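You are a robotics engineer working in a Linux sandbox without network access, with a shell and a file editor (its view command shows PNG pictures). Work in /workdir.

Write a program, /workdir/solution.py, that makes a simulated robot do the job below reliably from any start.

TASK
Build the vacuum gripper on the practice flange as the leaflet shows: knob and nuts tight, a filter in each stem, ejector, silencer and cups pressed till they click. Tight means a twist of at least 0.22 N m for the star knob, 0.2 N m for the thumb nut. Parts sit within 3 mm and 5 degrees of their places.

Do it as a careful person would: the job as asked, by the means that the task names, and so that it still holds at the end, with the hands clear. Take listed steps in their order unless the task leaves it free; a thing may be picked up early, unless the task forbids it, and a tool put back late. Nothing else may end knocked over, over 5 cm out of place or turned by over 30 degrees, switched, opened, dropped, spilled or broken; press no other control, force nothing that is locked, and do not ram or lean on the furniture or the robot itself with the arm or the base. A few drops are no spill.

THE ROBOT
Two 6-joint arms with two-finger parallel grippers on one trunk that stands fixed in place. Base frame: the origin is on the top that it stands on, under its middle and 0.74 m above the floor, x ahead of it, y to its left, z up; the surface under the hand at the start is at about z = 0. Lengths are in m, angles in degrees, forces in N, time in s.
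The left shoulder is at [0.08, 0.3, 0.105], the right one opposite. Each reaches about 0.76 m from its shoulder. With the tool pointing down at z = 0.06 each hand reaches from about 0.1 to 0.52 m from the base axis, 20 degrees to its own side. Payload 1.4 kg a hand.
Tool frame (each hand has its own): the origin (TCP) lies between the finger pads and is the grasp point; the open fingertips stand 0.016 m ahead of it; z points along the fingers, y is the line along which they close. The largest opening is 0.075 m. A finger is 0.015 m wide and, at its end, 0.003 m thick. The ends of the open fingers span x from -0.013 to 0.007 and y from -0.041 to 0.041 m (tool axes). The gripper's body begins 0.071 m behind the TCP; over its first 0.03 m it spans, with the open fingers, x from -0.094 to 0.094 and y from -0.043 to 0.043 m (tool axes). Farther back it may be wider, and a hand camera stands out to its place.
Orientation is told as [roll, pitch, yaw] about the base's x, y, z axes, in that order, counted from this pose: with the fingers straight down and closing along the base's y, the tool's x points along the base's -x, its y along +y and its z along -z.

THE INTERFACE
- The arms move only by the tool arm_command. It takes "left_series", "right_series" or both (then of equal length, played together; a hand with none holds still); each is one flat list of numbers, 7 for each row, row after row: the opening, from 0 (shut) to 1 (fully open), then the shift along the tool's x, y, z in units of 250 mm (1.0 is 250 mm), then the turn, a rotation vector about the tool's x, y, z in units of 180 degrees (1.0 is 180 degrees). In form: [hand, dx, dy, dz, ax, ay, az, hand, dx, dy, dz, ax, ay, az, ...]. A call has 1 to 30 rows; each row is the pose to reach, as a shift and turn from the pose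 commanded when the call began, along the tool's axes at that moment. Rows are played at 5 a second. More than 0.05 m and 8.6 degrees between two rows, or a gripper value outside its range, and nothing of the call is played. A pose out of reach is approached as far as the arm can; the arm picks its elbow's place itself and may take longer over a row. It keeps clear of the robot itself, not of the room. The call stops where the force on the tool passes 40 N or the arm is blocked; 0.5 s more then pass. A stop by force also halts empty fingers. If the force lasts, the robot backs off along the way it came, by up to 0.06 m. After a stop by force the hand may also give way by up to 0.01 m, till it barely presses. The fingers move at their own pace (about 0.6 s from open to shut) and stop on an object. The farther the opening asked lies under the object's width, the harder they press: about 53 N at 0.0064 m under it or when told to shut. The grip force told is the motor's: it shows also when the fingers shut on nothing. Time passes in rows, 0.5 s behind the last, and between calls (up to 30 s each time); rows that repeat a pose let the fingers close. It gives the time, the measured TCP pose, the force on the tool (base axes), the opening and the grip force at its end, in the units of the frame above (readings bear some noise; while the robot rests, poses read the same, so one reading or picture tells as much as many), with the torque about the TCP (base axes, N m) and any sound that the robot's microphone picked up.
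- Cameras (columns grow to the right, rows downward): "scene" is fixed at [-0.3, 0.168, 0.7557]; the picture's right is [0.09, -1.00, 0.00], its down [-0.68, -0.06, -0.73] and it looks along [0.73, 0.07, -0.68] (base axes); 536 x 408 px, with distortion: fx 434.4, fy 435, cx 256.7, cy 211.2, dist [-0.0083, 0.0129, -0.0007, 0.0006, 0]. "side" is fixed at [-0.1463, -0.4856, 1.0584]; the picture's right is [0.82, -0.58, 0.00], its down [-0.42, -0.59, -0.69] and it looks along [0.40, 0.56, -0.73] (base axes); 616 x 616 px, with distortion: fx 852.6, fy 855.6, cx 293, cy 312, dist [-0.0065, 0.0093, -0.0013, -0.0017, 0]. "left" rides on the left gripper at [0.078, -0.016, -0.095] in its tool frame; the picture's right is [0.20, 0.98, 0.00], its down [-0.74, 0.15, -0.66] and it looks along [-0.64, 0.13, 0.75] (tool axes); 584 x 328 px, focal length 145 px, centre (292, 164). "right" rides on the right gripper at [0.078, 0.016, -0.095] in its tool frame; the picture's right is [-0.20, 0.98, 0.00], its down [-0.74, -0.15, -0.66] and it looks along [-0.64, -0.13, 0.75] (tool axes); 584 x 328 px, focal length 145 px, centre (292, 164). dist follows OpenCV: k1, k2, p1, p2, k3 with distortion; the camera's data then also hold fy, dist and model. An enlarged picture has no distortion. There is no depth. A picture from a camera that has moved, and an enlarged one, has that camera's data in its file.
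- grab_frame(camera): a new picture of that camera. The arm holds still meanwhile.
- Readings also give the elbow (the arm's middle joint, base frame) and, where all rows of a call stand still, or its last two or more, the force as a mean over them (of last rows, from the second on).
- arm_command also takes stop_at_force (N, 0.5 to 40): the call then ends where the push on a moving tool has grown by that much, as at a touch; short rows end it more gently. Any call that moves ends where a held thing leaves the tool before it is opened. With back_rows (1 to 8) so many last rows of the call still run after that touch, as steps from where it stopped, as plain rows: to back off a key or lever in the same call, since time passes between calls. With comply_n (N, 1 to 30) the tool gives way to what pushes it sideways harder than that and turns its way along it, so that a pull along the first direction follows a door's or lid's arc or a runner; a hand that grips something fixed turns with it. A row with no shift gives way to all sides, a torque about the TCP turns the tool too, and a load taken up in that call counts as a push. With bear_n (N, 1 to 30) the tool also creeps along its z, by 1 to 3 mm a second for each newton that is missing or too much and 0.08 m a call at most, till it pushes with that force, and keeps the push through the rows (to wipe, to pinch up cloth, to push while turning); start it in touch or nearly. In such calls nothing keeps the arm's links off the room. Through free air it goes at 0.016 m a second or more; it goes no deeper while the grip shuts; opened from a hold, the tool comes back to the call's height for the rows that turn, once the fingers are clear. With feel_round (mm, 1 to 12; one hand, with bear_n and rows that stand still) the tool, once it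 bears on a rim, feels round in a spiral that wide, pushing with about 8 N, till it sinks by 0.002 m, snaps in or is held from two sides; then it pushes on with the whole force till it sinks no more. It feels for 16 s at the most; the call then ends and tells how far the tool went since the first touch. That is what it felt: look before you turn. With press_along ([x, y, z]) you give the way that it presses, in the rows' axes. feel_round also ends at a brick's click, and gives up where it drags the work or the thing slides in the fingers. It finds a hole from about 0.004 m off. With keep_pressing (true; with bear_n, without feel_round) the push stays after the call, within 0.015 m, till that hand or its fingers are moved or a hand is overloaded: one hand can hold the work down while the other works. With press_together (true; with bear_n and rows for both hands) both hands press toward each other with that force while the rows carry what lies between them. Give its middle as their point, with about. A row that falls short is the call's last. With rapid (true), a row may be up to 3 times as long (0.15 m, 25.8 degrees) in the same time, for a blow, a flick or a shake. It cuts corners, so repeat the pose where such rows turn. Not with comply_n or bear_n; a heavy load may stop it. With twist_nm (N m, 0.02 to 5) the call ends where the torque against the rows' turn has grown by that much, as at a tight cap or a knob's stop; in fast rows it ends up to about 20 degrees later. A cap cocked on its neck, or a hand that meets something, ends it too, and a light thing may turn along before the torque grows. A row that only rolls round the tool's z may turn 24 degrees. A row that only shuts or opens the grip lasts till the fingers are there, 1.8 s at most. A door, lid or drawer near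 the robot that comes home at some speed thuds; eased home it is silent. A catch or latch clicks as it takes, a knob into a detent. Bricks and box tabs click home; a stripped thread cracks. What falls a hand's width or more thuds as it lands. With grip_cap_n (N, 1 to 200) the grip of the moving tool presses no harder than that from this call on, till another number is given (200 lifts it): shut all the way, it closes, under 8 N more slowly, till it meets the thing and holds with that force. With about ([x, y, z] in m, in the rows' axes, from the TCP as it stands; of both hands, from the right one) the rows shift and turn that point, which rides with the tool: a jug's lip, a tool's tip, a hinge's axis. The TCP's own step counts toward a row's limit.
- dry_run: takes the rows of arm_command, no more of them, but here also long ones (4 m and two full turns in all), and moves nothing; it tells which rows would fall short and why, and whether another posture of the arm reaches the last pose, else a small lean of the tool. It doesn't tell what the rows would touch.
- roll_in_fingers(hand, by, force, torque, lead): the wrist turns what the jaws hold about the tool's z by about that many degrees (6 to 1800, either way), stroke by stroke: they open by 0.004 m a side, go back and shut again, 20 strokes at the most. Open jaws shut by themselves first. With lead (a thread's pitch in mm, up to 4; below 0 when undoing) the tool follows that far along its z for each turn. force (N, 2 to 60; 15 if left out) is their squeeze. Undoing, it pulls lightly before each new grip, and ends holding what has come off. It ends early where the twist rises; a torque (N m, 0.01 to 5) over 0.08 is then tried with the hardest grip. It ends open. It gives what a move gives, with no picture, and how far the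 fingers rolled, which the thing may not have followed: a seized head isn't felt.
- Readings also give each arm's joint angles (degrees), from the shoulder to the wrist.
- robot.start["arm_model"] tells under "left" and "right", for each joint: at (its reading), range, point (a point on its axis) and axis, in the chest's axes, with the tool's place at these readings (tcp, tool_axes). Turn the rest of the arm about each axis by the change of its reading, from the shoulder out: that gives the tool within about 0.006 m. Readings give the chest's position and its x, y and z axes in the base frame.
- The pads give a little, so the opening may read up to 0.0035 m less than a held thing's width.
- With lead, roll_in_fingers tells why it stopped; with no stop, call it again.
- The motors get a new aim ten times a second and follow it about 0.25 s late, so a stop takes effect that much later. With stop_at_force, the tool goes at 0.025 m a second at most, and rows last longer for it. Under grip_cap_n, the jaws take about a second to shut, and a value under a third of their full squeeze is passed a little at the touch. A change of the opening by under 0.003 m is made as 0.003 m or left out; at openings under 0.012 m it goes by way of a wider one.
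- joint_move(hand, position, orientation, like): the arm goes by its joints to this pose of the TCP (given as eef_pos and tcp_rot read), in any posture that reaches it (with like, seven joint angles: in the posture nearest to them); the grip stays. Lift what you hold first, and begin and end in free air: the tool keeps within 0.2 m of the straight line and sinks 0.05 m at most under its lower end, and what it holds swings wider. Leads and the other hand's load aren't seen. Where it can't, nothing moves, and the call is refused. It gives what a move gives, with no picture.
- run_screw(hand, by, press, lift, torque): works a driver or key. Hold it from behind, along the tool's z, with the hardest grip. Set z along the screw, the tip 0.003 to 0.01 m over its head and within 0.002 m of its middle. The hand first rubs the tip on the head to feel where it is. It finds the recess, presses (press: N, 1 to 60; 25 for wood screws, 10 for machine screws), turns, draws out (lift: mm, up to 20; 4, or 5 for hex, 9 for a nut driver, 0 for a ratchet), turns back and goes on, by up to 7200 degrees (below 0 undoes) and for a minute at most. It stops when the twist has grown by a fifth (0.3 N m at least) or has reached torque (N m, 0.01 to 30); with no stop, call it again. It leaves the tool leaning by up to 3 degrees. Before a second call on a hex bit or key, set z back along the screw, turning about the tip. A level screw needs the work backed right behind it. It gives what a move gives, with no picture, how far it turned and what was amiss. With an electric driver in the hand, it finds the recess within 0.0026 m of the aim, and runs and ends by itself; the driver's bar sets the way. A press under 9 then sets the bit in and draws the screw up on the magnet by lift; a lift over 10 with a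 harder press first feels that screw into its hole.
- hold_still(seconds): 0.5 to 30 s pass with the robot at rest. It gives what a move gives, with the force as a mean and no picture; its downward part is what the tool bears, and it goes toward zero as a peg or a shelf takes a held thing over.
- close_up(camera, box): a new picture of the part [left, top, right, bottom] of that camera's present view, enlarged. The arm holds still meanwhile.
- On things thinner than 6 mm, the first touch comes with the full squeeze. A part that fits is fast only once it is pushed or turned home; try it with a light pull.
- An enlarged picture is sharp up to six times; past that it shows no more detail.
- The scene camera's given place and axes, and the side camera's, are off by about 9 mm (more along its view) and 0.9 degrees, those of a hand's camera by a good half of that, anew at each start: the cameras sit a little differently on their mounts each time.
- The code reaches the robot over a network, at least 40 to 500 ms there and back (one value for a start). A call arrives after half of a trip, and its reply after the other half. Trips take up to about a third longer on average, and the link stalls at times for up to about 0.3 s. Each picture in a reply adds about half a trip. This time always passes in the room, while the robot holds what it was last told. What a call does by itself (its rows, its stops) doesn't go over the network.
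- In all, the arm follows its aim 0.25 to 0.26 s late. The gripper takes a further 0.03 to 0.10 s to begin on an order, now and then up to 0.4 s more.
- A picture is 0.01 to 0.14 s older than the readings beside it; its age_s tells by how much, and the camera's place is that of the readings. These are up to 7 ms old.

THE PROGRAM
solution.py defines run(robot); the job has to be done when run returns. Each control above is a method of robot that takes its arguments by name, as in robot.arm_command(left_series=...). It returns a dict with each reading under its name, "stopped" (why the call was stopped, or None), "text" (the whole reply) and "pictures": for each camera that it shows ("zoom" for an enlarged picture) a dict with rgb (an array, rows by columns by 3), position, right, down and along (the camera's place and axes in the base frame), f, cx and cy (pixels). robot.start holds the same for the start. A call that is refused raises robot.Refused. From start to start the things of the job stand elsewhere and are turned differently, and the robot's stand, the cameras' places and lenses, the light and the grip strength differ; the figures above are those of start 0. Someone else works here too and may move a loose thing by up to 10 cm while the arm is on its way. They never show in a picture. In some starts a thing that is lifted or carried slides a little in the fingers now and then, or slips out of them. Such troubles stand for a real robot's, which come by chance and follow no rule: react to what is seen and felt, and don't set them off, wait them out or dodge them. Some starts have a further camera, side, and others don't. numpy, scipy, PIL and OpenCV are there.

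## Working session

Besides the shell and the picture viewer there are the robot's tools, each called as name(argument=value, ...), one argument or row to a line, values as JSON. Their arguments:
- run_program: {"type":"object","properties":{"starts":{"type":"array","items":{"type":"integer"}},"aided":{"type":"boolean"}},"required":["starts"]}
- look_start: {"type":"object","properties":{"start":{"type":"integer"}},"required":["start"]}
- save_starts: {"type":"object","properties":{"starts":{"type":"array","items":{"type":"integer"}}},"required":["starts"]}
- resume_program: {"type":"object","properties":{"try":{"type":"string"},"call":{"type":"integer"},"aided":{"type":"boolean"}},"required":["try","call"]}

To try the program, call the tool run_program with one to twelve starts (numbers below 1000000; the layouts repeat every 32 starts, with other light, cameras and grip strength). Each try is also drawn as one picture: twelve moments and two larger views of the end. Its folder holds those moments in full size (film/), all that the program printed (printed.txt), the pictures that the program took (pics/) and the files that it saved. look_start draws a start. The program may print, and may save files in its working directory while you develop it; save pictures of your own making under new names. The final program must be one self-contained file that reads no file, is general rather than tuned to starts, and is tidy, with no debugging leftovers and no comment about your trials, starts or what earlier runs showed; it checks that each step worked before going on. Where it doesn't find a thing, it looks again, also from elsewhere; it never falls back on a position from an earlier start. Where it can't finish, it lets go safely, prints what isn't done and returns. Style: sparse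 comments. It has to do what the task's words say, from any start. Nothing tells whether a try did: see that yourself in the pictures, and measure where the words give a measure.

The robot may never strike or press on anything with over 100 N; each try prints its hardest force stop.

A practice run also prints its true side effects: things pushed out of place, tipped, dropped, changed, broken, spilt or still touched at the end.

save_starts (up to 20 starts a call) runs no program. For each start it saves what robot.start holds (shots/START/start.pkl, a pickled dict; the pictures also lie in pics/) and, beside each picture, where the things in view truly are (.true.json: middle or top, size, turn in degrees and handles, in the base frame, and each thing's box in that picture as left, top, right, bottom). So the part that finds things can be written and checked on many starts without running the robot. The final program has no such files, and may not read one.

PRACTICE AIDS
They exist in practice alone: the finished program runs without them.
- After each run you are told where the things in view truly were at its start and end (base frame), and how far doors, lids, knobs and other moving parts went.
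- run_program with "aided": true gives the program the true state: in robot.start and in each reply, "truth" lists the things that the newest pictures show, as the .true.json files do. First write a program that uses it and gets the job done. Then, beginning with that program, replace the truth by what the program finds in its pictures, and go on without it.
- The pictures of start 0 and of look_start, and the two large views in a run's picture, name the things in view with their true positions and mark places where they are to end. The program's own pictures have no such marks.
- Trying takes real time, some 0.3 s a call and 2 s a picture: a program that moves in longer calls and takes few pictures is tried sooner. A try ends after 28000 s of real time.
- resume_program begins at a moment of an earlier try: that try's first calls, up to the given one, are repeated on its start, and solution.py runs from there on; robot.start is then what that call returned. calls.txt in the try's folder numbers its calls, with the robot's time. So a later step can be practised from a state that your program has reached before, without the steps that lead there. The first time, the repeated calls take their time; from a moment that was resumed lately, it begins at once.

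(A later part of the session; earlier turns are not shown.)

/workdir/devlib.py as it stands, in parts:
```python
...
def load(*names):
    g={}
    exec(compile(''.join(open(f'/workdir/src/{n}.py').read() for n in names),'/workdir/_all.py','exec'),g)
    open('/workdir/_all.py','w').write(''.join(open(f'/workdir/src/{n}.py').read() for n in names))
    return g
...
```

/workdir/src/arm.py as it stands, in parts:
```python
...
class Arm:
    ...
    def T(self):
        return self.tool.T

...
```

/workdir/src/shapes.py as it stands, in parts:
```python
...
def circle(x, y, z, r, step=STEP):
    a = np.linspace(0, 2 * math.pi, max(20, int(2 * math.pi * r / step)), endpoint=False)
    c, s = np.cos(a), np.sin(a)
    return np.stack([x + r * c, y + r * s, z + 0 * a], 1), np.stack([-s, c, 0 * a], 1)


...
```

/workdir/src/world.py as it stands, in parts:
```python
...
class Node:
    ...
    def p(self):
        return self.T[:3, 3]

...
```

View /workdir/v/a.png

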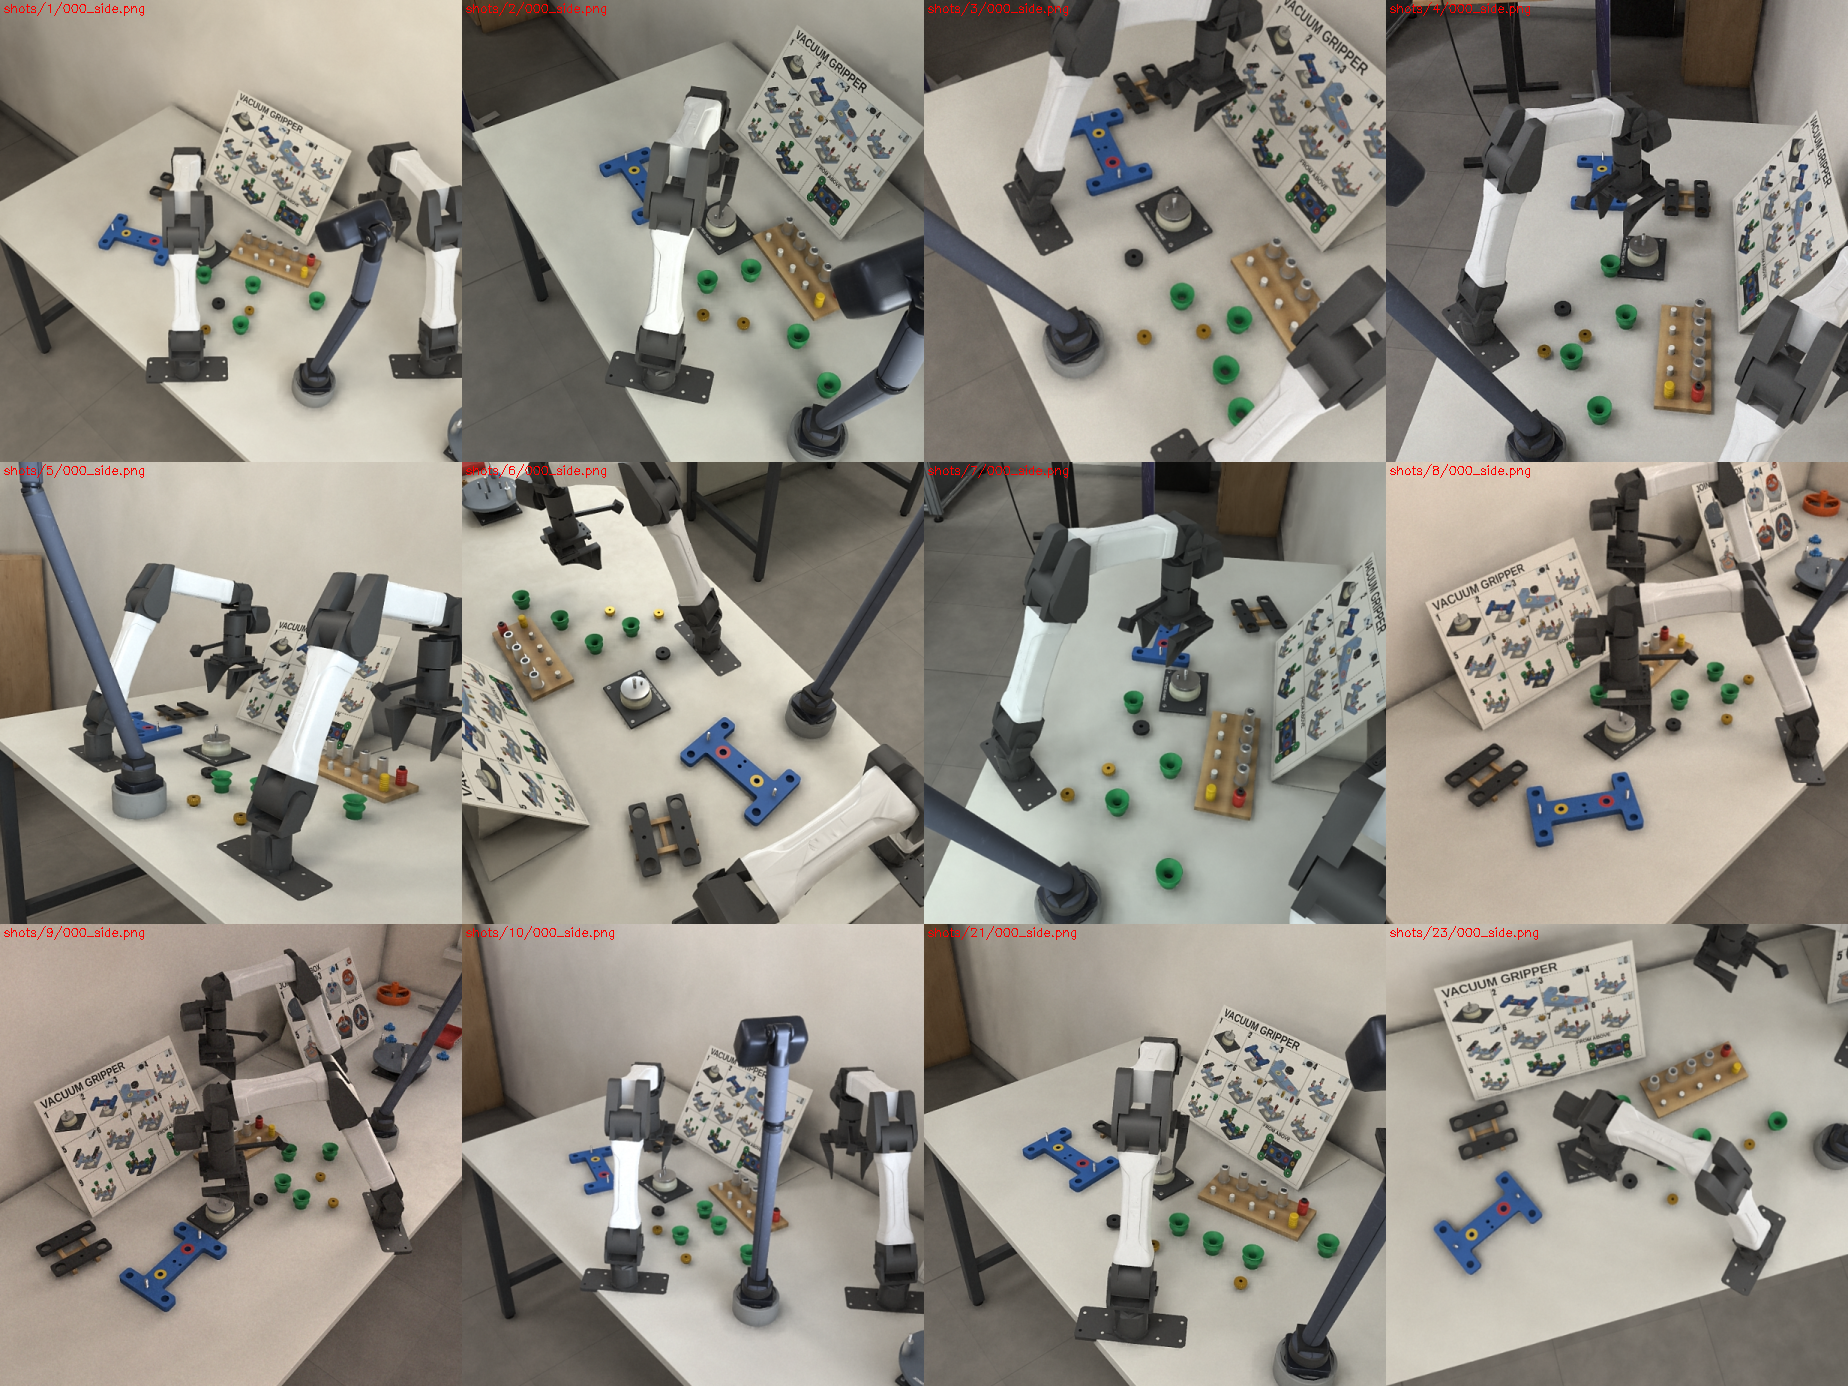

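```bash
cd /workdir && rm -f v/*.png && cat > /tmp/p.py <<'E'
import pickle, numpy as np, cv2
L=pickle.load(open('lay.pkl','rb'))
W,H=330,300
M=np.full((5*H,6*W,3),255,np.uint8)
S=[0,1,2,3,4,5,6,7,8,9,10,11,12,13,14,15,16,17,18,19,20,21,22,23,24,25,26,27,28,30]
for k,s in enumerate(S):
    r,c=divmod(k,6)
    def px(p): return (int(c*W+W/2+10-p[1]*260+(0 if s!=6 else -60)+ (40 if s!=6 else 0)),int(r*H+H-25-p[0]*260))
    def box(T,l,w,col,c0=(0,0)):
        pts=[px((T@np.array([c0[0]+i*l/2,c0[1]+j*w/2,0,1]))) for i,j in((1,1),(1,-1),(-1,-1),(-1,1))]
        cv2.polylines(M,[np.array(pts)],True,col,1,cv2.LINE_AA)
    for t in L[s]['things']:
        col={'gripper frame':(255,0,0),'keeper plate':(0,0,0),'cup stem':(128,128,128),'filter':(200,200,0),'star knob':(0,0,0),'suction cup':(0,160,0)}.get(t['name'],(0,0,255))
        a=np.radians(t['yaw']);T=np.eye(4);T[:2,:2]=[[np.cos(a),-np.sin(a)],[np.sin(a),np.cos(a)]];T[:2,3]=t['centre'][:2]
        if t['name'] in('suction cup','star knob'): cv2.circle(M,px(t['centre']),int(t['size'][0]*130),col,1,cv2.LINE_AA)
        else: box(T,*t['size'][:2],col)
        if t['name']=='gripper frame': cv2.circle(M,px(T@[0.045,0,0,1]),3,(0,0,255),-1)
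    F=L[s]['flange']; box(F,0.208,0.136,(255,0,255)); box(F,0.44,0.15,(0,128,255),(0,0.295)); box(F,1.2,0.82,(200,200,200),(0,0.01))
    for y in(0.3,-0.3): cv2.circle(M,px((0.06,y)),10,(0,0,255),1)
    cv2.circle(M,px((0.0,0)),12,(0,0,0),1)
    cv2.putText(M,str(s),(c*W+5,r*H+20),0,0.7,(0,0,0),2)
    cv2.rectangle(M,(c*W,r*H),(c*W+W,r*H+H),(100,100,100))
cv2.imwrite('v/a.png',M)
E
python3 /tmp/p.py
```

```text
(no output)
```

View /workdir/v/a.png

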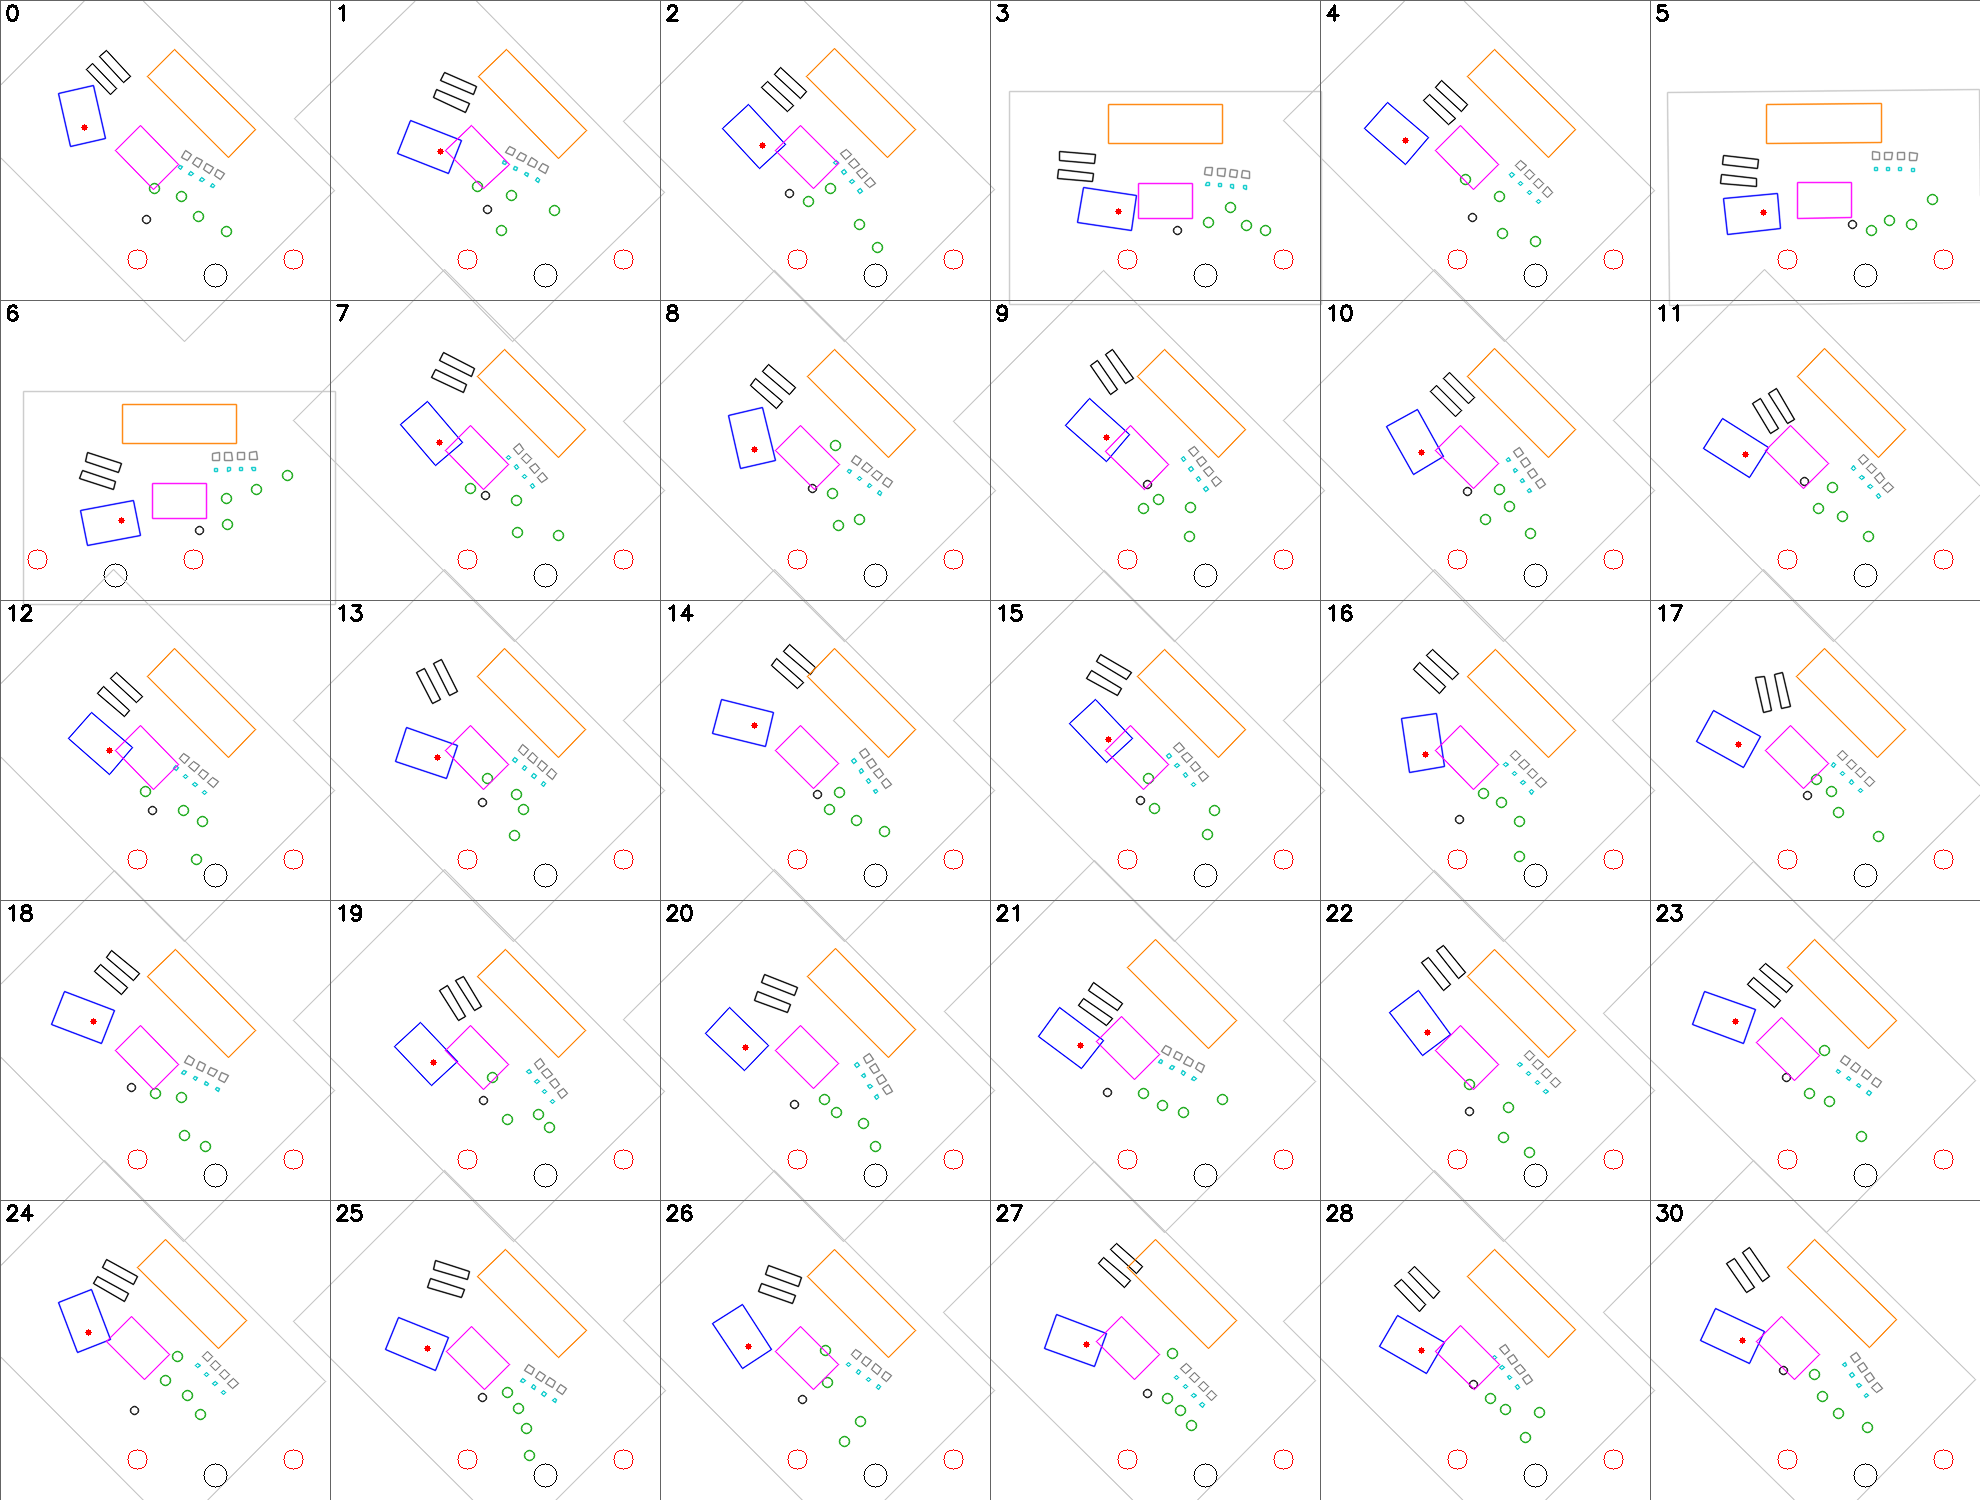

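```bash
cd /workdir && for r in 021 022 023 029 030 031 033 035; do echo "=== $r"; awk '/^def main/{p=1} p' runs/${r}_start0/solution.py | cut -c1-230; done
```

```text
=== 021
def main(robot):
    W = restore('020_start0', 73); SPY.n = 79; cell = W['cell']; L = cell.arms[0]; cam = L.camera
    fr, fl, kn = W['frame'], W['flange'], W['knob']
    cell.belief.attach(kn, fr, pose([0, 0, 0.018]), spread(0.3, 1, 0.3)); L.held = None
    rel = lambda: inv(fr.T @ pose([0, 0, 0.016])) @ L.T
    cell.call('hold_still', seconds=0.5)
    checkpoint(W, 'knob nearly')
    for k in range(3):
        r = cell.call('roll_in_fingers', hand='left', by=720, force=15, torque=0.35, lead=1.25)
        note(r['clock'], r['stopped'], brief(r), show(rel()), L.force, L.torque, L.width)
        v = cell.snap(cam, around(kn.p, 0.05)); note(truth('star knob'))
        checkpoint(W, 'knob rolled')
=== 022
def main(robot):
    W = restore('021_start0', 82); cell = W['cell']; L = cell.arms[0]; cam = L.camera
    fr, fl, kn = W['frame'], W['flange'], W['knob']
    cell.belief.attach(kn, fr, pose([0, 0, 0.016]), spread(0.3, 1, 0.3)); L.held = None
    L.resume(); L.grip = 0.055 / OPENING
    L.line(raised(L.T, 0.03))
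    G = lambda psi: pose(kn.p) @ hold(heading_at(L, kn.p, psi), math.radians(15), 0.004)
    travel(L, raised(G(40), 0.03)); look(cell, cam, kn.p, 0.07, [fr])
    L.line(G(40)); L.settle(G(40), 0.001, 2); look(cell, cam, kn.p, 0.07, [fr])
    checkpoint(W, 'at tight knob')
    L.set_width(0)
    for psi in list(range(36, -21, -4)):
        s = L.play([L.joints(G(psi))] * 2)
        r = LOG[-1][3]
        note(psi, s, 'heading %.1f' % math.degrees(wrap(yaw_of(L.T) - math.pi - heading_at(L, kn.p))), 'twist %.2f' % twist_of(L, kn.p), L.force, L.torque, L.width, brief(r))
        if psi % 8 == 0:
            cell.snap(cam, around(kn.p, 0.05)); note(truth('star knob'))
=== 023
def main(robot):
    W = restore('022_start0', 89); SPY.n = 112; cell = W['cell']; L = cell.arms[0]; cam = L.camera
    fr, fl, kn = W['frame'], W['flange'], W['knob']
    cell.call('hold_still', seconds=0.5); L.resume(); L.set_width(0.055); L.resume(); L.line(raised(L.T, 0.04))
    for k, (i, j) in enumerate([(-1, -1), (-1, 1), (1, 1), (1, -1)]):
        move_round(W, W[f'stem{k}'], fr, pose([i * 0.087, j * 0.05, 0.016]), 0.010, 0.016, 0.038, 'cup stem')
=== 029
def main(robot):
    W = restore('028_start0', 266)
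    put_keeper(W, W['k1'], -1)
    drag(W, W['k2'], (0.47, 0.52), 60)
    checkpoint(W, 'dragged')
    put_keeper(W, W['k2'], 1)
=== 030
def main(robot):
    W = restore('029_start0', 374)
    cell = W['cell']; L = cell.arms[0]; side = cell.fixed[0]; fr = W['frame']
    v = cell.snap(side); p = v.on_level(np.array([232., 510.]), 0.008); note(p)
    n2 = W['nut2'] = cell.add('nut', lv(p[0], p[1], 0), None, spread(3, 0, 0, 0))
    look(cell, side, n2.p, 0.05, [n2])
    local = pose([-0.087, 0, 0.028])
    dest = (fr.T @ local)[:3, 3]
    t = tilt_for(L, [n2.p, dest], 0.0025, 0, 16); note('tilt', math.degrees(t), dest)
    pick(L, n2, hold(heading_at(L, n2.p, 0) - yaw_of(n2.T), t, 0.0025), 0.045, 0.03)
    checkpoint(W, 'held')
    G = insert(L, n2, fr, local, 0.012, heading_at(L, dest, 40), 0.035, 0.0, None, 2)
    checkpoint(W, 'on')
=== 031
def main(robot):
    W = restore('030_start0', 406)
    cell = W['cell']; L = cell.arms[0]; side = cell.fixed[0]; fr = W['frame']; n2 = W['nut2']
    local = pose([-0.087, 0, 0.028])
    rel = lambda: inv(fr.T @ local) @ n2.T
    look(cell, L.camera, n2.p, 0.05); note(show(rel()))
    h0 = heading_at(L, n2.p)
    P = lambda psi, z: turn_pose(L, fr.T @ local, n2.local, h0 + math.radians(psi), z)
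    note([(psi, round(room(L, P(psi, 0.005)))) for psi in range(-110, 111, 10)])
    z = rel()[2, 3]; psi = 40
    for k in range(3):
        while psi > -80:
            path = [L.joints(P(a, z - 0.004)) for a in (psi - 7.5, psi - 15, psi - 22.5, psi - 30, psi - 30)]
            psi -= 30
            st = L.play(path); z = rel()[2, 3]
            note(psi, st, show(rel()), L.force, 'twist %.2f' % twist_of(L, n2.p), L.width)
        look(cell, L.camera, n2.p, 0.05); note(show(rel()))
        if k == 0: checkpoint(W, 'stroke')
        z = rel()[2, 3]
        L.line(P(psi, z)); L.set_width(0.034)
        Lc = n2.local; cell.belief.attach(n2, fr, inv(fr.T) @ n2.T, spread(0.5, 1, 1, 0))
        P = lambda psi, z: turn_pose(L, fr.T @ local, Lc, h0 + math.radians(psi), z)
        L.sweep([L.joints(P(a, z)) for a in np.linspace(psi, 70, 21)]); psi = 70
        L.line(P(psi, z)); look(cell, L.camera, n2.p, 0.05); note('free', show(rel()), gap(L.T, P(psi, z))[:3] * 1e3)
        grab(L, n2)
        P = lambda psi, z: turn_pose(L, fr.T @ local, n2.local, h0 + math.radians(psi), z)
    checkpoint(W, 'strokes')
=== 033
def main(robot):
    W = restore('032_start0', 431)
    cell = W['cell']; L = cell.arms[0]; side = cell.fixed[0]; fr = W['frame']
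    local = pose([0.045, 0, 0.016]); part = W['ej']
    G = insert(L, part, fr, local, 0.010, heading_at(L, (fr.T @ local)[:3, 3]), 0.045, 0.004)
    press(L, part, fr, local, G, -0.01)
    release(L, part, fr, local, 0.04, None, 0.04)
    checkpoint(W, 'ej')
    local = pose([-0.045, 0, 0.016]); part = W['sil']; h = heading_at(L, part.p)
    H = hold(h - yaw_of(part.T), math.radians(10), 0.012)
    carry(L, raised(part.T @ H, 0.04)); look(cell, L.camera, part.p, 0.06); L.line(part.T @ H); L.settle(part.T @ H); grab(L, part)
    G = lambda z: pose([0, 0, z]) @ seat_pose(L, part, fr, local, h)
    press(L, part, fr, local, G, -0.005)
    release(L, part, fr, local, 0.04, None, 0.04)
    checkpoint(W, 'sil')
=== 035
def main(robot):
    W = restore('033_start0', 492)
    cell = W['cell']; L = cell.arms[0]; side = cell.fixed[0]; fr = W['frame']
    stems = sorted([W[f'stem{i}'] for i in range(4)], key=lambda s: -np.linalg.norm(s.p - foot('left')))
    part, st = W['filter2'], stems[0]
    t = tilt_for(L, [part.p, st.p + 0.04 * UP], 0.016, 0, 10); note('tilt', math.degrees(t))
    pick(L, part, hold(heading_at(L, part.p) - yaw_of(part.T), t, 0.015), 0.03, 0.03)
    local = pose([0, 0, 0.028])
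    G = insert(L, part, st, local, 0.012, heading_at(L, st.p), 0.035, -0.002, 'filter')
    L.set_width(0.022); L.held = None; cell.belief.attach(part, st, local, spread(0.3, 1, 0.5, 0))
    L.line(above(L, L.T, 0.02)); look(cell, L.camera, st.p + 0.04 * UP, 0.03); note(show(part.local), truth('filter'), LOG[-2][3].get('heard'), LOG[-3][3].get('heard'))
    checkpoint(W, 'filter')
    part = W['cup1']
    t = tilt_for(L, [part.p, st.p + 0.04 * UP], 0.016, 0, 10); note('tilt', math.degrees(t))
    pick(L, part, hold(heading_at(L, part.p) - yaw_of(part.T), t, 0.010), 0.06, 0.04)
    checkpoint(W, 'held')
    G = insert(L, part, st, local, 0.024, heading_at(L, st.p), 0.045, 0.0, 'suction cup', 2)
    checkpoint(W, 'cup on')
    press(L, part, st, local, range(3, 33, 3))
    release(L, part, st, local, 0.055, 'suction cup')
    checkpoint(W, 'cup')
```

```bash
cd /workdir && ls runs/*/ck_*.pkl | tr '\n' ' '; for r in 022 031; do echo "=== $r"; cut -c1-200 runs/${r}_start0/notes.txt | head -60; done
```

```text
runs/009_start0/ck_63.pkl runs/009_start0/ck_70.pkl runs/015_start0/ck_78.pkl runs/019_start0/ck_26.pkl runs/019_start0/ck_46.pkl runs/019_start0/ck_59.pkl runs/019_start0/ck_69.pkl runs/020_start0/ck_59.pkl runs/020_start0/ck_68.pkl runs/020_start0/ck_73.pkl runs/021_start0/ck_80.pkl runs/021_start0/ck_82.pkl runs/021_start0/ck_84.pkl runs/021_start0/ck_86.pkl runs/022_start0/ck_89.pkl runs/023_start0/ck_128.pkl runs/023_start0/ck_142.pkl runs/023_start0/ck_155.pkl runs/023_start0/ck_175.pkl runs/023_start0/ck_188.pkl runs/023_start0/ck_202.pkl runs/023_start0/ck_215.pkl runs/023_start0/ck_229.pkl runs/024_start0/ck_242.pkl runs/024_start0/ck_259.pkl runs/024_start0/ck_272.pkl runs/024_start0/ck_287.pkl runs/028_start0/ck_242.pkl runs/028_start0/ck_266.pkl runs/028_start0/ck_283.pkl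 runs/028_start0/ck_300.pkl runs/028_start0/ck_312.pkl runs/028_start0/ck_343.pkl runs/028_start0/ck_360.pkl runs/028_start0/ck_378.pkl runs/029_start0/ck_280.pkl runs/029_start0/ck_298.pkl runs/029_start0/ck_311.pkl runs/029_start0/ck_342.pkl runs/029_start0/ck_356.pkl runs/029_start0/ck_374.pkl runs/030_start0/ck_389.pkl runs/030_start0/ck_406.pkl runs/031_start0/ck_412.pkl runs/031_start0/ck_442.pkl runs/032_start0/ck_401.pkl runs/032_start0/ck_418.pkl runs/032_start0/ck_431.pkl runs/032_start0/ck_448.pkl runs/033_start0/ck_462.pkl runs/033_start0/ck_492.pkl runs/034_start0/ck_505.pkl runs/034_start0/ck_518.pkl runs/034_start0/ck_531.pkl runs/034_start0/ck_544.pkl runs/034_start0/ck_557.pkl runs/034_start0/ck_567.pkl runs/034_start0/ck_583.pkl runs/035_start0/ck_517.pkl runs/035_start0/ck_530.pkl runs/035_start0/ck_542.pkl runs/035_start0/ck_556.pkl runs/036_start0/ck_389.pkl runs/036_start0/ck_399.pkl runs/036_start0/ck_435.pkl runs/037_start0/ck_476.pkl === 022
[85] look  left [('frame', 0.94, 303)] x2 7.3
[89] look  left [('frame', 0.9, 289)] x2 2.2
[89] checkpoint at tight knob
[91] 36 None heading 38.4 twist 0.32 [ 1.  -3.1  1.9] [0.35 0.28 0.31] 0.0349 []
[92] 32 None heading 34.9 twist 0.31 [ 2.6 -0.2  1.4] [-0.09  0.1   0.3 ] 0.0346 []
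[93] [([0.451, 0.26, 0.066], -119.0, 0, [0.058, 0.074])]
[94] 28 None heading 31.6 twist 0.45 [ 0.9 -1.5  0.7] [0.19 0.01 0.44] 0.0346 []
[95] 24 None heading 28.3 twist 0.57 [ 0.3 -1.4  0.9] [0.29 0.21 0.57] 0.0346 []
[96] [([0.451, 0.26, 0.066], -126.0, 0, [0.058, 0.074])]
[97] 20 None heading 24.6 twist 0.65 [ 0.1 -1.3 -1.1] [-0.05 -0.03  0.65] 0.0346 []
[98] 16 None heading 21.3 twist 0.71 [ 0.8 -2.3  0.7] [0.15 0.07 0.7 ] 0.0346 []
[99] [([0.451, 0.26, 0.066], -132.0, 0, [0.058, 0.074])]
[100] 12 None heading 16.6 twist 0.60 [ 1.2 -0.8  0.5] [0.06 0.06 0.6 ] 0.0346 []
[101] 8 None heading 11.2 twist 0.35 [-0.4 -1.3 -0.6] [-0.04 -0.03  0.35] 0.0338 []
[102] [([0.451, 0.26, 0.066], -133.0, 0, [0.058, 0.074])]
[103] 4 None heading 8.2 twist 0.52 [ 1.2 -1.9  1.1] [0.14 0.15 0.52] 0.0338 []
[104] 0 None heading 5.6 twist 0.79 [ 0.7 -0.4 -0.1] [ 0.04 -0.01  0.79] 0.0338 []
[105] [([0.451, 0.26, 0.066], -135.0, 0, [0.058, 0.074])]
[106] -4 None heading 2.2 twist 0.87 [ 0.1 -1.5  0.1] [ 0.16 -0.1   0.87] 0.0338 []
[107] -8 None heading -1.3 twist 0.95 [-0.1 -1.1 -0.5] [-0.04  0.04  0.95] 0.0338 []
[108] [([0.451, 0.26, 0.066], -140.0, 0, [0.058, 0.074])]
[109] -12 None heading -4.9 twist 0.99 [-0.4 -2.1  0.1] [0.05 0.07 0.99] 0.0338 []
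[110] -16 None heading -8.4 twist 0.96 [-1.  -2.7 -0.4] [ 0.4  -0.14  0.96] 0.0338 []
[111] [([0.451, 0.26, 0.066], -145.0, 0, [0.058, 0.074])]
[112] -20 None heading -12.3 twist 1.11 [ 0.6 -3.1  0.3] [0.07 0.07 1.11] 0.0342 []
=== 031
[407] look  left [('frame', 0.73, 26), ('keeper', 0.5, 143), ('stem', 0.81, 95), ('stem', 0.79, 97), ('nut', 0.75, 64)] x2 9.5
[407] [ 0.1 -0.7 12.3] [ -0.8  -1.  177.6]
[407] [(-110, -1), (-100, 3), (-90, 8), (-80, 12), (-70, 16), (-60, 19), (-50, 22), (-40, 25), (-30, 27), (-20, 29), (-10, 30), (0, 30), (10, 30), (20, 28), (30, 27), (40, 25), (50, 22), (60, 19), (70
[408] 10 None [-0.2 -0.2 12.6] [  0.5  -0.2 147.9] [ 0.5 -0.8  1.4] twist -0.00 0.0248
[409] -20 None [ 0.5 -0.1 12.4] [  0.4  -0.1 117.8] [-1.8 -0.1 -0.2] twist 0.01 0.0248
[410] -50 None [ 0.6 -1.6 12.1] [ 0.3  0.2 87.8] [-2.  -0.1 -0.7] twist 0.03 0.0248
[411] -80 None [ 0.4 -0.  11.6] [ 0.2  0.4 57.5] [-2.9 -1.6 -1.3] twist 0.06 0.0248
[412] look  left [('frame', 0.94, 161), ('flange', 0.72, 50), ('keeper', 0.38, 73), ('knob', 0.6, 117), ('stem', 0.7, 71)] x2 6.0
[412] [ 0.6  1.6 12.1] [ 0.4 -0.1 57.6]
[412] checkpoint stroke
[417] look  left [('frame', 0.58, 66), ('keeper', 0.46, 112), ('stem', 0.75, 40), ('stem', 0.84, 99), ('nut', 0.0, 87)] x2 3.5
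[417] free [-0.1 -2.  13.4] [-0.4  0.4 57.8] [ 0.05 -0.59 -0.11]
[418] grabbed nut width 0.0 force 40.9 [-2.2  0.  21.4] [180. -16. 180.]
[419] 40 None [ 0.1 -0.2  8.6] [  0.4  -0.2 177.6] [ 1.  -0.1  0.6] twist 0.01 0.0
[420] 10 None [-0.2  0.3  5.1] [  0.4   0.2 147.8] [ 1.3 -0.1  0.9] twist -0.01 0.0
[421] -20 None [0.1 0.3 5.1] [  0.6  -0.2 118. ] [-0.9 -0.5  0.4] twist 0.01 0.0
[422] -50 None [-0.4  0.1  5.1] [ 0.3  0.3 87.9] [-0.9  0.3  0.4] twist -0.03 0.0
[423] -80 None [ 0.4 -0.9  5.1] [ 0.3  0.5 57.8] [-2.1 -1.1 -0.8] twist 0.01 0.0
[424] look  left [('frame', 0.86, 145), ('flange', 0.75, 48), ('keeper', 0.47, 73), ('knob', 0.56, 113), ('stem', 0.73, 82)] x2 4.1
[424] [1.3 1.2 5.5] [ 0.6  0.1 57.9]
[429] look  left [('frame', 0.61, 67), ('keeper', 0.45, 120), ('stem', 0.77, 35), ('stem', 0.79, 100), ('nut', 0.0, 87)] x2 3.3
[429] free [-0.8  0.2  8.1] [-0.2  0.4 57.5] [-0.62  0.42 -3.64]
[430] grabbed nut width 0.0 force 40.1 [-2.7  0.  21.9] [180.  -15.7 180. ]
[431] 40 None [-0.6  0.1  4. ] [  0.1  -0.3 177.5] [ 0.5 -0.1  0.8] twist 0.01 0.0
[432] 10 None [0.5 0.4 4. ] [ -0.1  -0.2 147.8] [ 1.  -0.7  2.3] twist 0.01 0.0
[433] -20 None [0.4 0.4 4. ] [  0.3  -0.3 118.1] [-2.2 -0.5 -1. ] twist 0.05 0.0
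[434] -50 None [ 0.6 -0.1  4.5] [ 0.5  0.3 87.9] [-1.1 -0.2 -0.4] twist 0.01 0.0
[435] -80 None [-0.4 -0.8  4.8] [ 0.2  0.4 57.8] [-0.4  0.5 -0.3] twist -0.04 0.0
[436] look  left [('frame', 0.86, 147), ('flange', 0.63, 52), ('keeper', 0.47, 74), ('knob', 0.57, 116), ('stem', 0.7, 83)] x2 3.4
[436] [0.9 1.2 5.1] [ 0.2 -0.  57.8]
[441] look  left [('frame', 0.61, 69), ('keeper', 0.47, 126), ('stem', 0.82, 33), ('stem', 0.86, 100), ('nut', 0.0, 87)] x2 2.5
[441] free [ 0.4 -0.1  8.5] [-0.   0.2 57.7] [-0.46 -0.39 -2.87]
[442] grabbed nut width 0.0 force 40.8 [-2.  0. 20.] [180.  -15.6 180. ]
[442] checkpoint strokes
```

```bash
cd /workdir && for r in 020 032 036 037; do echo "=== $r"; awk '/^def (turn_pose|main|screw|stroke)/{p=1} p' runs/${r}_start0/solution.py | cut -c1-200; done; for r in 036 037; do echo "=== $r"; grep -v ' look ' runs/${r}_start0/notes.txt | cut -c1-150 | head -70; done
```

```text
=== 020
def main(robot):
    W = restore('019_start0', 46); cell = W['cell']; L = cell.arms[0]; cam = L.camera
    fr, fl, kn = W['frame'], W['flange'], W['knob']
    pick(L, kn, hold(heading_at(L, kn.p, -70) - yaw_of(kn.T), 0, 0.003), 0.055, 0.04)
    checkpoint(W, 'knob held')
    G = lambda h: pose([0, 0, h]) @ seat_pose(L, kn, fr, pose([0, 0, 0.016]), heading_at(L, fr.p, -45))
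    rel = lambda: inv(fr.T @ pose([0, 0, 0.016])) @ kn.T
    carry(L, G(0.04)); look(cell, cam, kn.p, 0.09)
    L.line(G(0.022)); L.settle(G(0.02), 0.001, 1); look(cell, cam, kn.p, 0.05)
    for c in cell.fixed: look(cell, c, kn.p, 0.06)
    L.settle(G(0.019), 0.0007, 2); note(show(rel()))
    checkpoint(W, 'knob over')
    for h in (0.014, 0.010, 0.006, 0.002):
        L.line(G(h), 0.002); note('push %.0f' % (h * 1e3), show(rel()), L.force, L.torque, truth('star knob'))
    look(cell, cam, kn.p, 0.05); note(show(rel()), truth('star knob'))
    checkpoint(W, 'knob on')
    for k in range(3):
        r = cell.call('roll_in_fingers', hand='left', by=720, force=15, torque=0.3, lead=1.25)
        note(r['clock'], brief(r), show(rel()), L.force, L.torque, L.width)
        v = cell.snap(cell.fixed[0], around(kn.p, 0.06)); note(truth('star knob'))
=== 032
def main(robot):
    W = restore('029_start0', 374)
    cell = W['cell']; L = cell.arms[0]; side = cell.fixed[0]; fr = W['frame']
    for n in ('sil', 'ej', 'filter0', 'cup1', 'knob', 'stem0', 'stem3'): survey(cell, W[n], 0.03)
    move_round(W, W['sil'], fr, pose([-0.045, 0, 0.016]), 0.010, 0.012, 0.04, None, 0.024)
    move_round(W, W['ej'], fr, pose([0.045, 0, 0.016]), 0.010, 0.012, 0.04, None, 0.024)
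=== 036
def turn_pose(arm, S, L, heading, z):
    y = L[1, :3]
    return pose(S[:3, 3] + z * UP, rz(heading + math.pi / 2 - math.atan2(y[1], y[0]))) @ inv(L)


def main(robot):
    W = restore('029_start0', 374)
    cell = W['cell']; L = cell.arms[0]; side = cell.fixed[0]; fr = W['frame']
    v = cell.snap(side); p = v.on_level(np.array([232., 510.]), 0.008); note(p)
    n2 = W['nut2'] = cell.add('nut', lv(p[0], p[1], 0), None, spread(3, 0, 0, 0))
    look(cell, side, n2.p, 0.05, [n2])
    local = pose([-0.087, 0, 0.028])
    dest = (fr.T @ local)[:3, 3]
    t = tilt_for(L, [n2.p, dest], 0.005, 0, 16); note('tilt', math.degrees(t), dest)
    pick(L, n2, hold(heading_at(L, n2.p, 0) - yaw_of(n2.T), t, 0.004), 0.045, 0.03)
    checkpoint(W, 'held')
    G = insert(L, n2, fr, local, 0.012, heading_at(L, dest, 70), 0.035, 0.0, None, 3)
    checkpoint(W, 'on')
    rel = lambda: inv(fr.T @ local) @ n2.T
    h0 = heading_at(L, n2.p)
    P = lambda psi, z: turn_pose(L, fr.T @ local, n2.local, h0 + math.radians(psi), z)
    z = rel()[2, 3]; psi = 70
    for k in range(4):
        while psi > -80:
            path = [L.joints(P(a, z - 0.003)) for a in (*np.linspace(psi, psi - 50, 8)[1:], psi - 50)]
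            psi -= 50
            st = L.play(path); z = rel()[2, 3]
            note(psi, st, show(rel()), L.force, 'twist %.2f' % twist_of(L, n2.p), L.width, LOG[-1][3].get('heard'))
        z = rel()[2, 3]
        L.line(P(psi, z)); L.set_width(0.034)
        Lc = n2.local; cell.belief.attach(n2, fr, inv(fr.T) @ n2.T, spread(0.5, 1, 1, 0))
        P = lambda psi, z: turn_pose(L, fr.T @ local, Lc, h0 + math.radians(psi), z)
        L.sweep([L.joints(P(a, z)) for a in np.linspace(psi, 70, 21)]); psi = 70
        L.line(P(psi, z)); look(cell, L.camera, n2.p, 0.05); note('free', show(rel()), gap(L.T, P(psi, z))[:3] * 1e3)
        grab(L, n2)
        P = lambda psi, z: turn_pose(L, fr.T @ local, n2.local, h0 + math.radians(psi), z)
    checkpoint(W, 'strokes')
=== 037
def turn_pose(arm, S, L, heading, z):
    y = L[1, :3]
    return pose(S[:3, 3] + z * UP, rz(heading + math.pi / 2 - math.atan2(y[1], y[0]))) @ inv(L)


def main(robot):
    W = restore('036_start0', 435)
    cell = W['cell']; L = cell.arms[0]; side = cell.fixed[0]; fr = W['frame']; n2 = W['nut2']
    local = pose([-0.087, 0, 0.028])
    rel = lambda: inv(fr.T @ local) @ n2.T
    h0 = heading_at(L, n2.p)
    H = inv(hold(0, math.radians(16), 0.004))
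    P = lambda psi, z: turn_pose(L, fr.T @ local, H, h0 + math.radians(psi), z)
    z = 0.0033; psi = 70
    def now():
        y = L.T[:3, 1]; return math.degrees(wrap(math.atan2(y[1], y[0]) - math.pi / 2 - h0))
    for k in range(12):
        t0 = time.time()
        st = L.play([L.joints(P(a, z - 0.001)) for a in (*np.linspace(psi, -80, 21)[1:], -80)], twist_nm=0.25)
        note(now(), st, show(rel()), L.force, 'twist %.2f' % twist_of(L, n2.p), L.width, LOG[-1][3].get('heard'), 'clock', LOG[-1][3]['clock'], 'real %.1f' % (time.time() - t0))
        if st or twist_of(L, n2.p) > 0.2: break
        z -= 0.00042; psi = -80
        L.set_width(0.034)
        L.sweep([L.joints(P(a, z)) for a in np.linspace(psi, 70, 21)]); psi = 70
        L.set_width(0)
    checkpoint(W, 'seat')
    psi = now()
    if psi < -20:
        L.set_width(0.034); L.sweep([L.joints(P(a, z)) for a in np.linspace(psi, 70, 21)]); psi = 70; L.set_width(0)
    for k in range(22):
        psi -= 4
        st = L.play([L.joints(P(psi, 0))] * 3)
        note(psi, '%.1f' % now(), st, show(rel()), L.force, 'twist %.2f' % twist_of(L, n2.p), L.width, LOG[-1][3].get('heard'))
        if st or LOG[-1][3].get('heard'): break
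    L.set_width(0.034); look(cell, L.camera, n2.p, 0.04)
=== 036
[375] [0.14 0.06 0.01]
[376] tilt 16.0 [0.51 0.32 0.07]
[384] gap [ 1.33 -0.07  0.05] [ 0.3  0.7 -0.2]
[385] grabbed nut width 0.0248 force 52.8 [ 0.6  0.  21.6] [180.  -16.1 180. ]
[387] lifted [ 0.3 -0.6 -1. ] 0.0248
[389] [ 1.9  0.1 21.8] [ 179.9  -16.1 -180. ]
[389] checkpoint held
[397] try [ 0.6 -0.3 17. ] [   0.1   -0.2 -152.5] -> [-0.6  0.6  5.2] [  -0.3   -0.2 -152.4] [1.9 0.7 4.6]
[398] push -4 [-1.3  0.1  4.2] [  -0.6   -0.2 -152.4] [ 1.4 -0.5  5.6] [0.09 0.34 0.  ]
[399] [-0.6 -0.5  5.4] [  -0.5   -0.1 -152.4] None
[399] checkpoint on
[400] 20 None [-1.3 -0.3  5.1] [ -0.   -0.1 158.4] [-1.  -0.1  2.3] twist 0.01 0.0248 None
[401] -30 None [-0.6 -0.3  5. ] [  0.3  -0.  108.3] [-0.2  0.6  1.3] twist 0.04 0.0248 None
[402] -80 None [-0.1 -1.   4.5] [ 0.   0.6 58.3] [-1.3 -1.3  0.6] twist 0.03 0.0248 None
[407] free [-0.9 -1.1  4.6] [-0.8 -0.1 57.6] [ 0.34 -0.8   0.59]
[408] grabbed nut width 0.0248 force 53.1 [ 1.   0.  20.9] [180.  -16.7 180. ]
[409] 20 None [-1.7  0.2  4.4] [  0.2  -0.4 158.4] [ 0.8 -0.1  1.6] twist -0.01 0.0248 None
[410] -30 None [-1.4 -0.1  4.3] [  0.3   0.  108.4] [1.5 0.5 1.6] twist 0.03 0.0248 None
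[411] -80 None [-0.4 -0.9  4.2] [ 0.1  0.3 58.2] [-0.3 -0.8  0.9] twist 0.05 0.0248 None
[416] free [-0.6 -0.8  4.4] [-0.7 -0.2 57.4] [ 0.72 -0.89 -1.23]
[417] grabbed nut width 0.0248 force 53.0 [ 1.4  0.  21.8] [180.  -17.2 180. ]
[418] 20 None [-1.9 -1.   3.6] [  0.2  -0.  158.5] [-0.9 -0.2  0.3] twist 0.04 0.0248 None
[419] -30 None [-0.7 -0.6  3.5] [  0.3   0.1 108.5] [-0.3  1.3  0.5] twist 0.02 0.0248 None
[420] -80 None [-0.7 -1.6  3.4] [-0.2  0.6 58. ] [-1.6 -1.3  0.5] twist 0.05 0.0248 None
[425] free [-0.9 -1.   3.8] [-0.5  0.  57.8] [ 0.24  0.68 -1.1 ]
[426] grabbed nut width 0.0248 force 52.9 [ 0.2  0.  22.7] [180.  -17.6 180. ]
[427] 20 None [-1.6 -0.6  3.5] [  0.2  -0.2 158.3] [-1.3  0.9  1.5] twist -0.01 0.0248 None
[428] -30 None [-1.2 -0.8  3.2] [  0.2   0.3 108.1] [-0.7 -0.6 -0.6] twist 0.04 0.0248 None
[429] -80 None [-0.8 -1.5  3.3] [ 0.2  0.5 58.4] [ 0.3 -0.7 -0.1] twist 0.01 0.0248 None
[434] free [-0.7 -0.9  3.5] [-0.7 -0.1 57.6] [ 0.14 -0.2  -1.28]
[435] grabbed nut width 0.0248 force 53.2 [-0.1  0.  23.4] [180.  -18.1 180. ]
[435] checkpoint strokes
=== 037
[436] -79.46344042679023 None [-0.3 -0.9  2.9] [ 0.2  3.4 58.3] [-3.4 -0.4  0.5] twist 0.02 0.0248 None clock 858.6 real 15.7
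[440] -79.8920150283115 None [1.6 2.  3.5] [-0.1  2.7 57.9] [-1.9  0.6 -0.3] twist 0.06 0.0248 None clock 870.8 real 11.6
[444] -79.81163375019895 None [1.4 2.1 3.7] [-0.2  2.6 58. ] [-2.8 -0.3  0.8] twist -0.01 0.0248 None clock 883.0 real 10.3
[448] -79.77435172570372 None [1.1 0.8 3.4] [-0.   2.8 58. ] [-1.6  0.4  0.5] twist 0.01 0.0248 None clock 895.1 real 13.1
[452] -79.84863211545418 None [1.6 2.8 2.8] [-0.1  2.5 57.9] [ 0.4 -0.5  0.8] twist 0.02 0.0248 None clock 907.3 real 9.8
[456] -79.77432237742302 None [2.3 2.9 1.3] [-0.   2.8 58. ] [ 3.2 -0.7  0.1] twist -0.02 0.0248 None clock 919.5 real 14.4
[460] -79.52193445970978 None [1.8 2.3 1.8] [ 0.   2.5 58.3] [-0.1  0.2  0.7] twist 0.01 0.0248 None clock 931.7 real 16.8
[464] -79.67454920279731 None [1.1 1.5 1.4] [-0.   2.8 58.1] [-1.3 -0.6 -0.2] twist 0.05 0.0248 None clock 943.9 real 17.1
[468] -79.81980421007304 None [1.7 2.3 1.4] [-0.2  2.7 58. ] [-3.7 -0.9  0.6] twist 0.03 0.0248 None clock 956.4 real 16.5
[472] -79.9739401222901 None [1.2 2.  1.1] [-0.   2.8 57.8] [0.5 0.3 1.9] twist 0.01 0.0248 None clock 968.5 real 15.5
[476] -22.639474827297995 stopped in row 13 (left hand): the torque grew by the amount asked; the commanded pose is now the measured one [-2.   4.3  0
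[476] checkpoint seat
[480] 66 68.9 None [-5.4 -2.4 -1.3] [  -0.1    2.  -153.3] [ 2.1 -1.1  1.1] twist 0.20 0.0248 None
[481] 62 65.1 None [-5.3 -1.9 -1.2] [  -0.1    2.  -157.1] [ 0.6  0.  -0.4] twist 0.19 0.0248 None
[482] 58 61.4 None [-5.8 -2.6 -1.7] [  -0.     2.1 -160.8] [-1.1 -0.5 -1.9] twist 0.36 0.0248 None
[483] 54 57.7 None [-5.5 -1.2 -1.4] [   0.     1.9 -164.5] [0.3 1.2 0.4] twist 0.20 0.0248 None
[484] 50 53.7 None [-5.7 -1.  -1.4] [   0.     2.  -168.5] [ 0.3 -0.6  0.6] twist 0.23 0.0248 None
[485] 46 50.2 None [-5.7 -0.8 -1.5] [  -0.    2. -172.] [-0.1 -0.5 -0.8] twist 0.31 0.0248 None
[486] 42 46.2 None [-5.8 -0.6 -1.7] [  -0.2    1.9 -176.1] [-0.4 -0.1 -1.1] twist 0.33 0.0248 None
[487] 38 42.4 None [-6.1 -0.4 -1.2] [  -0.2    2.1 -179.8] [ 2.2 -0.7  0.8] twist 0.42 0.0248 None
[488] 34 38.9 None [-5.7  0.4 -1.3] [ -0.1   2.2 176.7] [ 0.7 -0.1  0.7] twist 0.43 0.0248 None
[489] 30 34.7 None [-6.   0.7 -1.3] [ -0.3   1.9 172.5] [0.9 0.1 1.2] twist 0.43 0.0248 None
[490] 26 30.4 None [-6.6  1.7 -1.5] [ -0.3   1.9 168.2] [ 0.7 -1.2 -0.2] twist 0.33 0.0248 None
[491] 22 25.9 None [-7.3  2.2 -1.3] [ -0.3   1.7 163.7] [ 1.6  0.5 -0.2] twist 0.22 0.0245 None
[492] 18 21.7 None [-7.2  2.7 -1.4] [ -0.2   1.6 159.5] [ 0.5  0.2 -1.9] twist 0.26 0.0241 None
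[493] 14 18.6 None [-7.7  3.  -1.4] [ -0.2   1.5 156.4] [ 1.7 -0.7  0.2] twist 0.44 0.0241 None
[494] 10 15.4 None [-7.4  3.2 -1.6] [ -0.2   1.6 153.2] [ 1.  -1.3 -0.3] twist 0.60 0.0241 None
[495] 6 11.6 None [-7.2  3.9 -1.6] [ -0.2   1.5 149.4] [ 0.5 -1.2  0.1] twist 0.57 0.0241 None
[496] 2 8.1 None [-7.1  4.2 -1.8] [ -0.2   1.5 145.9] [-1.6 -1.8 -2.5] twist 0.62 0.0241 None
[497] -2 4.2 None [-7.4  4.5 -1.6] [ -0.1   1.5 142. ] [-0.6 -1.6 -2.2] twist 0.69 0.0241 None
[498] -6 0.5 None [-7.3  5.  -1.4] [ -0.1   1.5 138.3] [ 0.4 -1.2 -0.8] twist 0.77 0.0241 None
[499] -10 -3.6 None [-7.3  5.5 -1.1] [ -0.    1.4 134.2] [ 0.9 -1.5 -0.9] twist 0.67 0.0245 None
[500] -14 -8.0 None [-7.3  6.1 -1.2] [ -0.1   1.2 129.8] [ 1.3 -1.9 -0.3] twist 0.66 0.0245 None
[501] -18 -11.8 None [-7.   7.6 -1.2] [ -0.   1. 126.] [ 0.5 -0.9 -0.7] twist 0.70 0.0245 None
```

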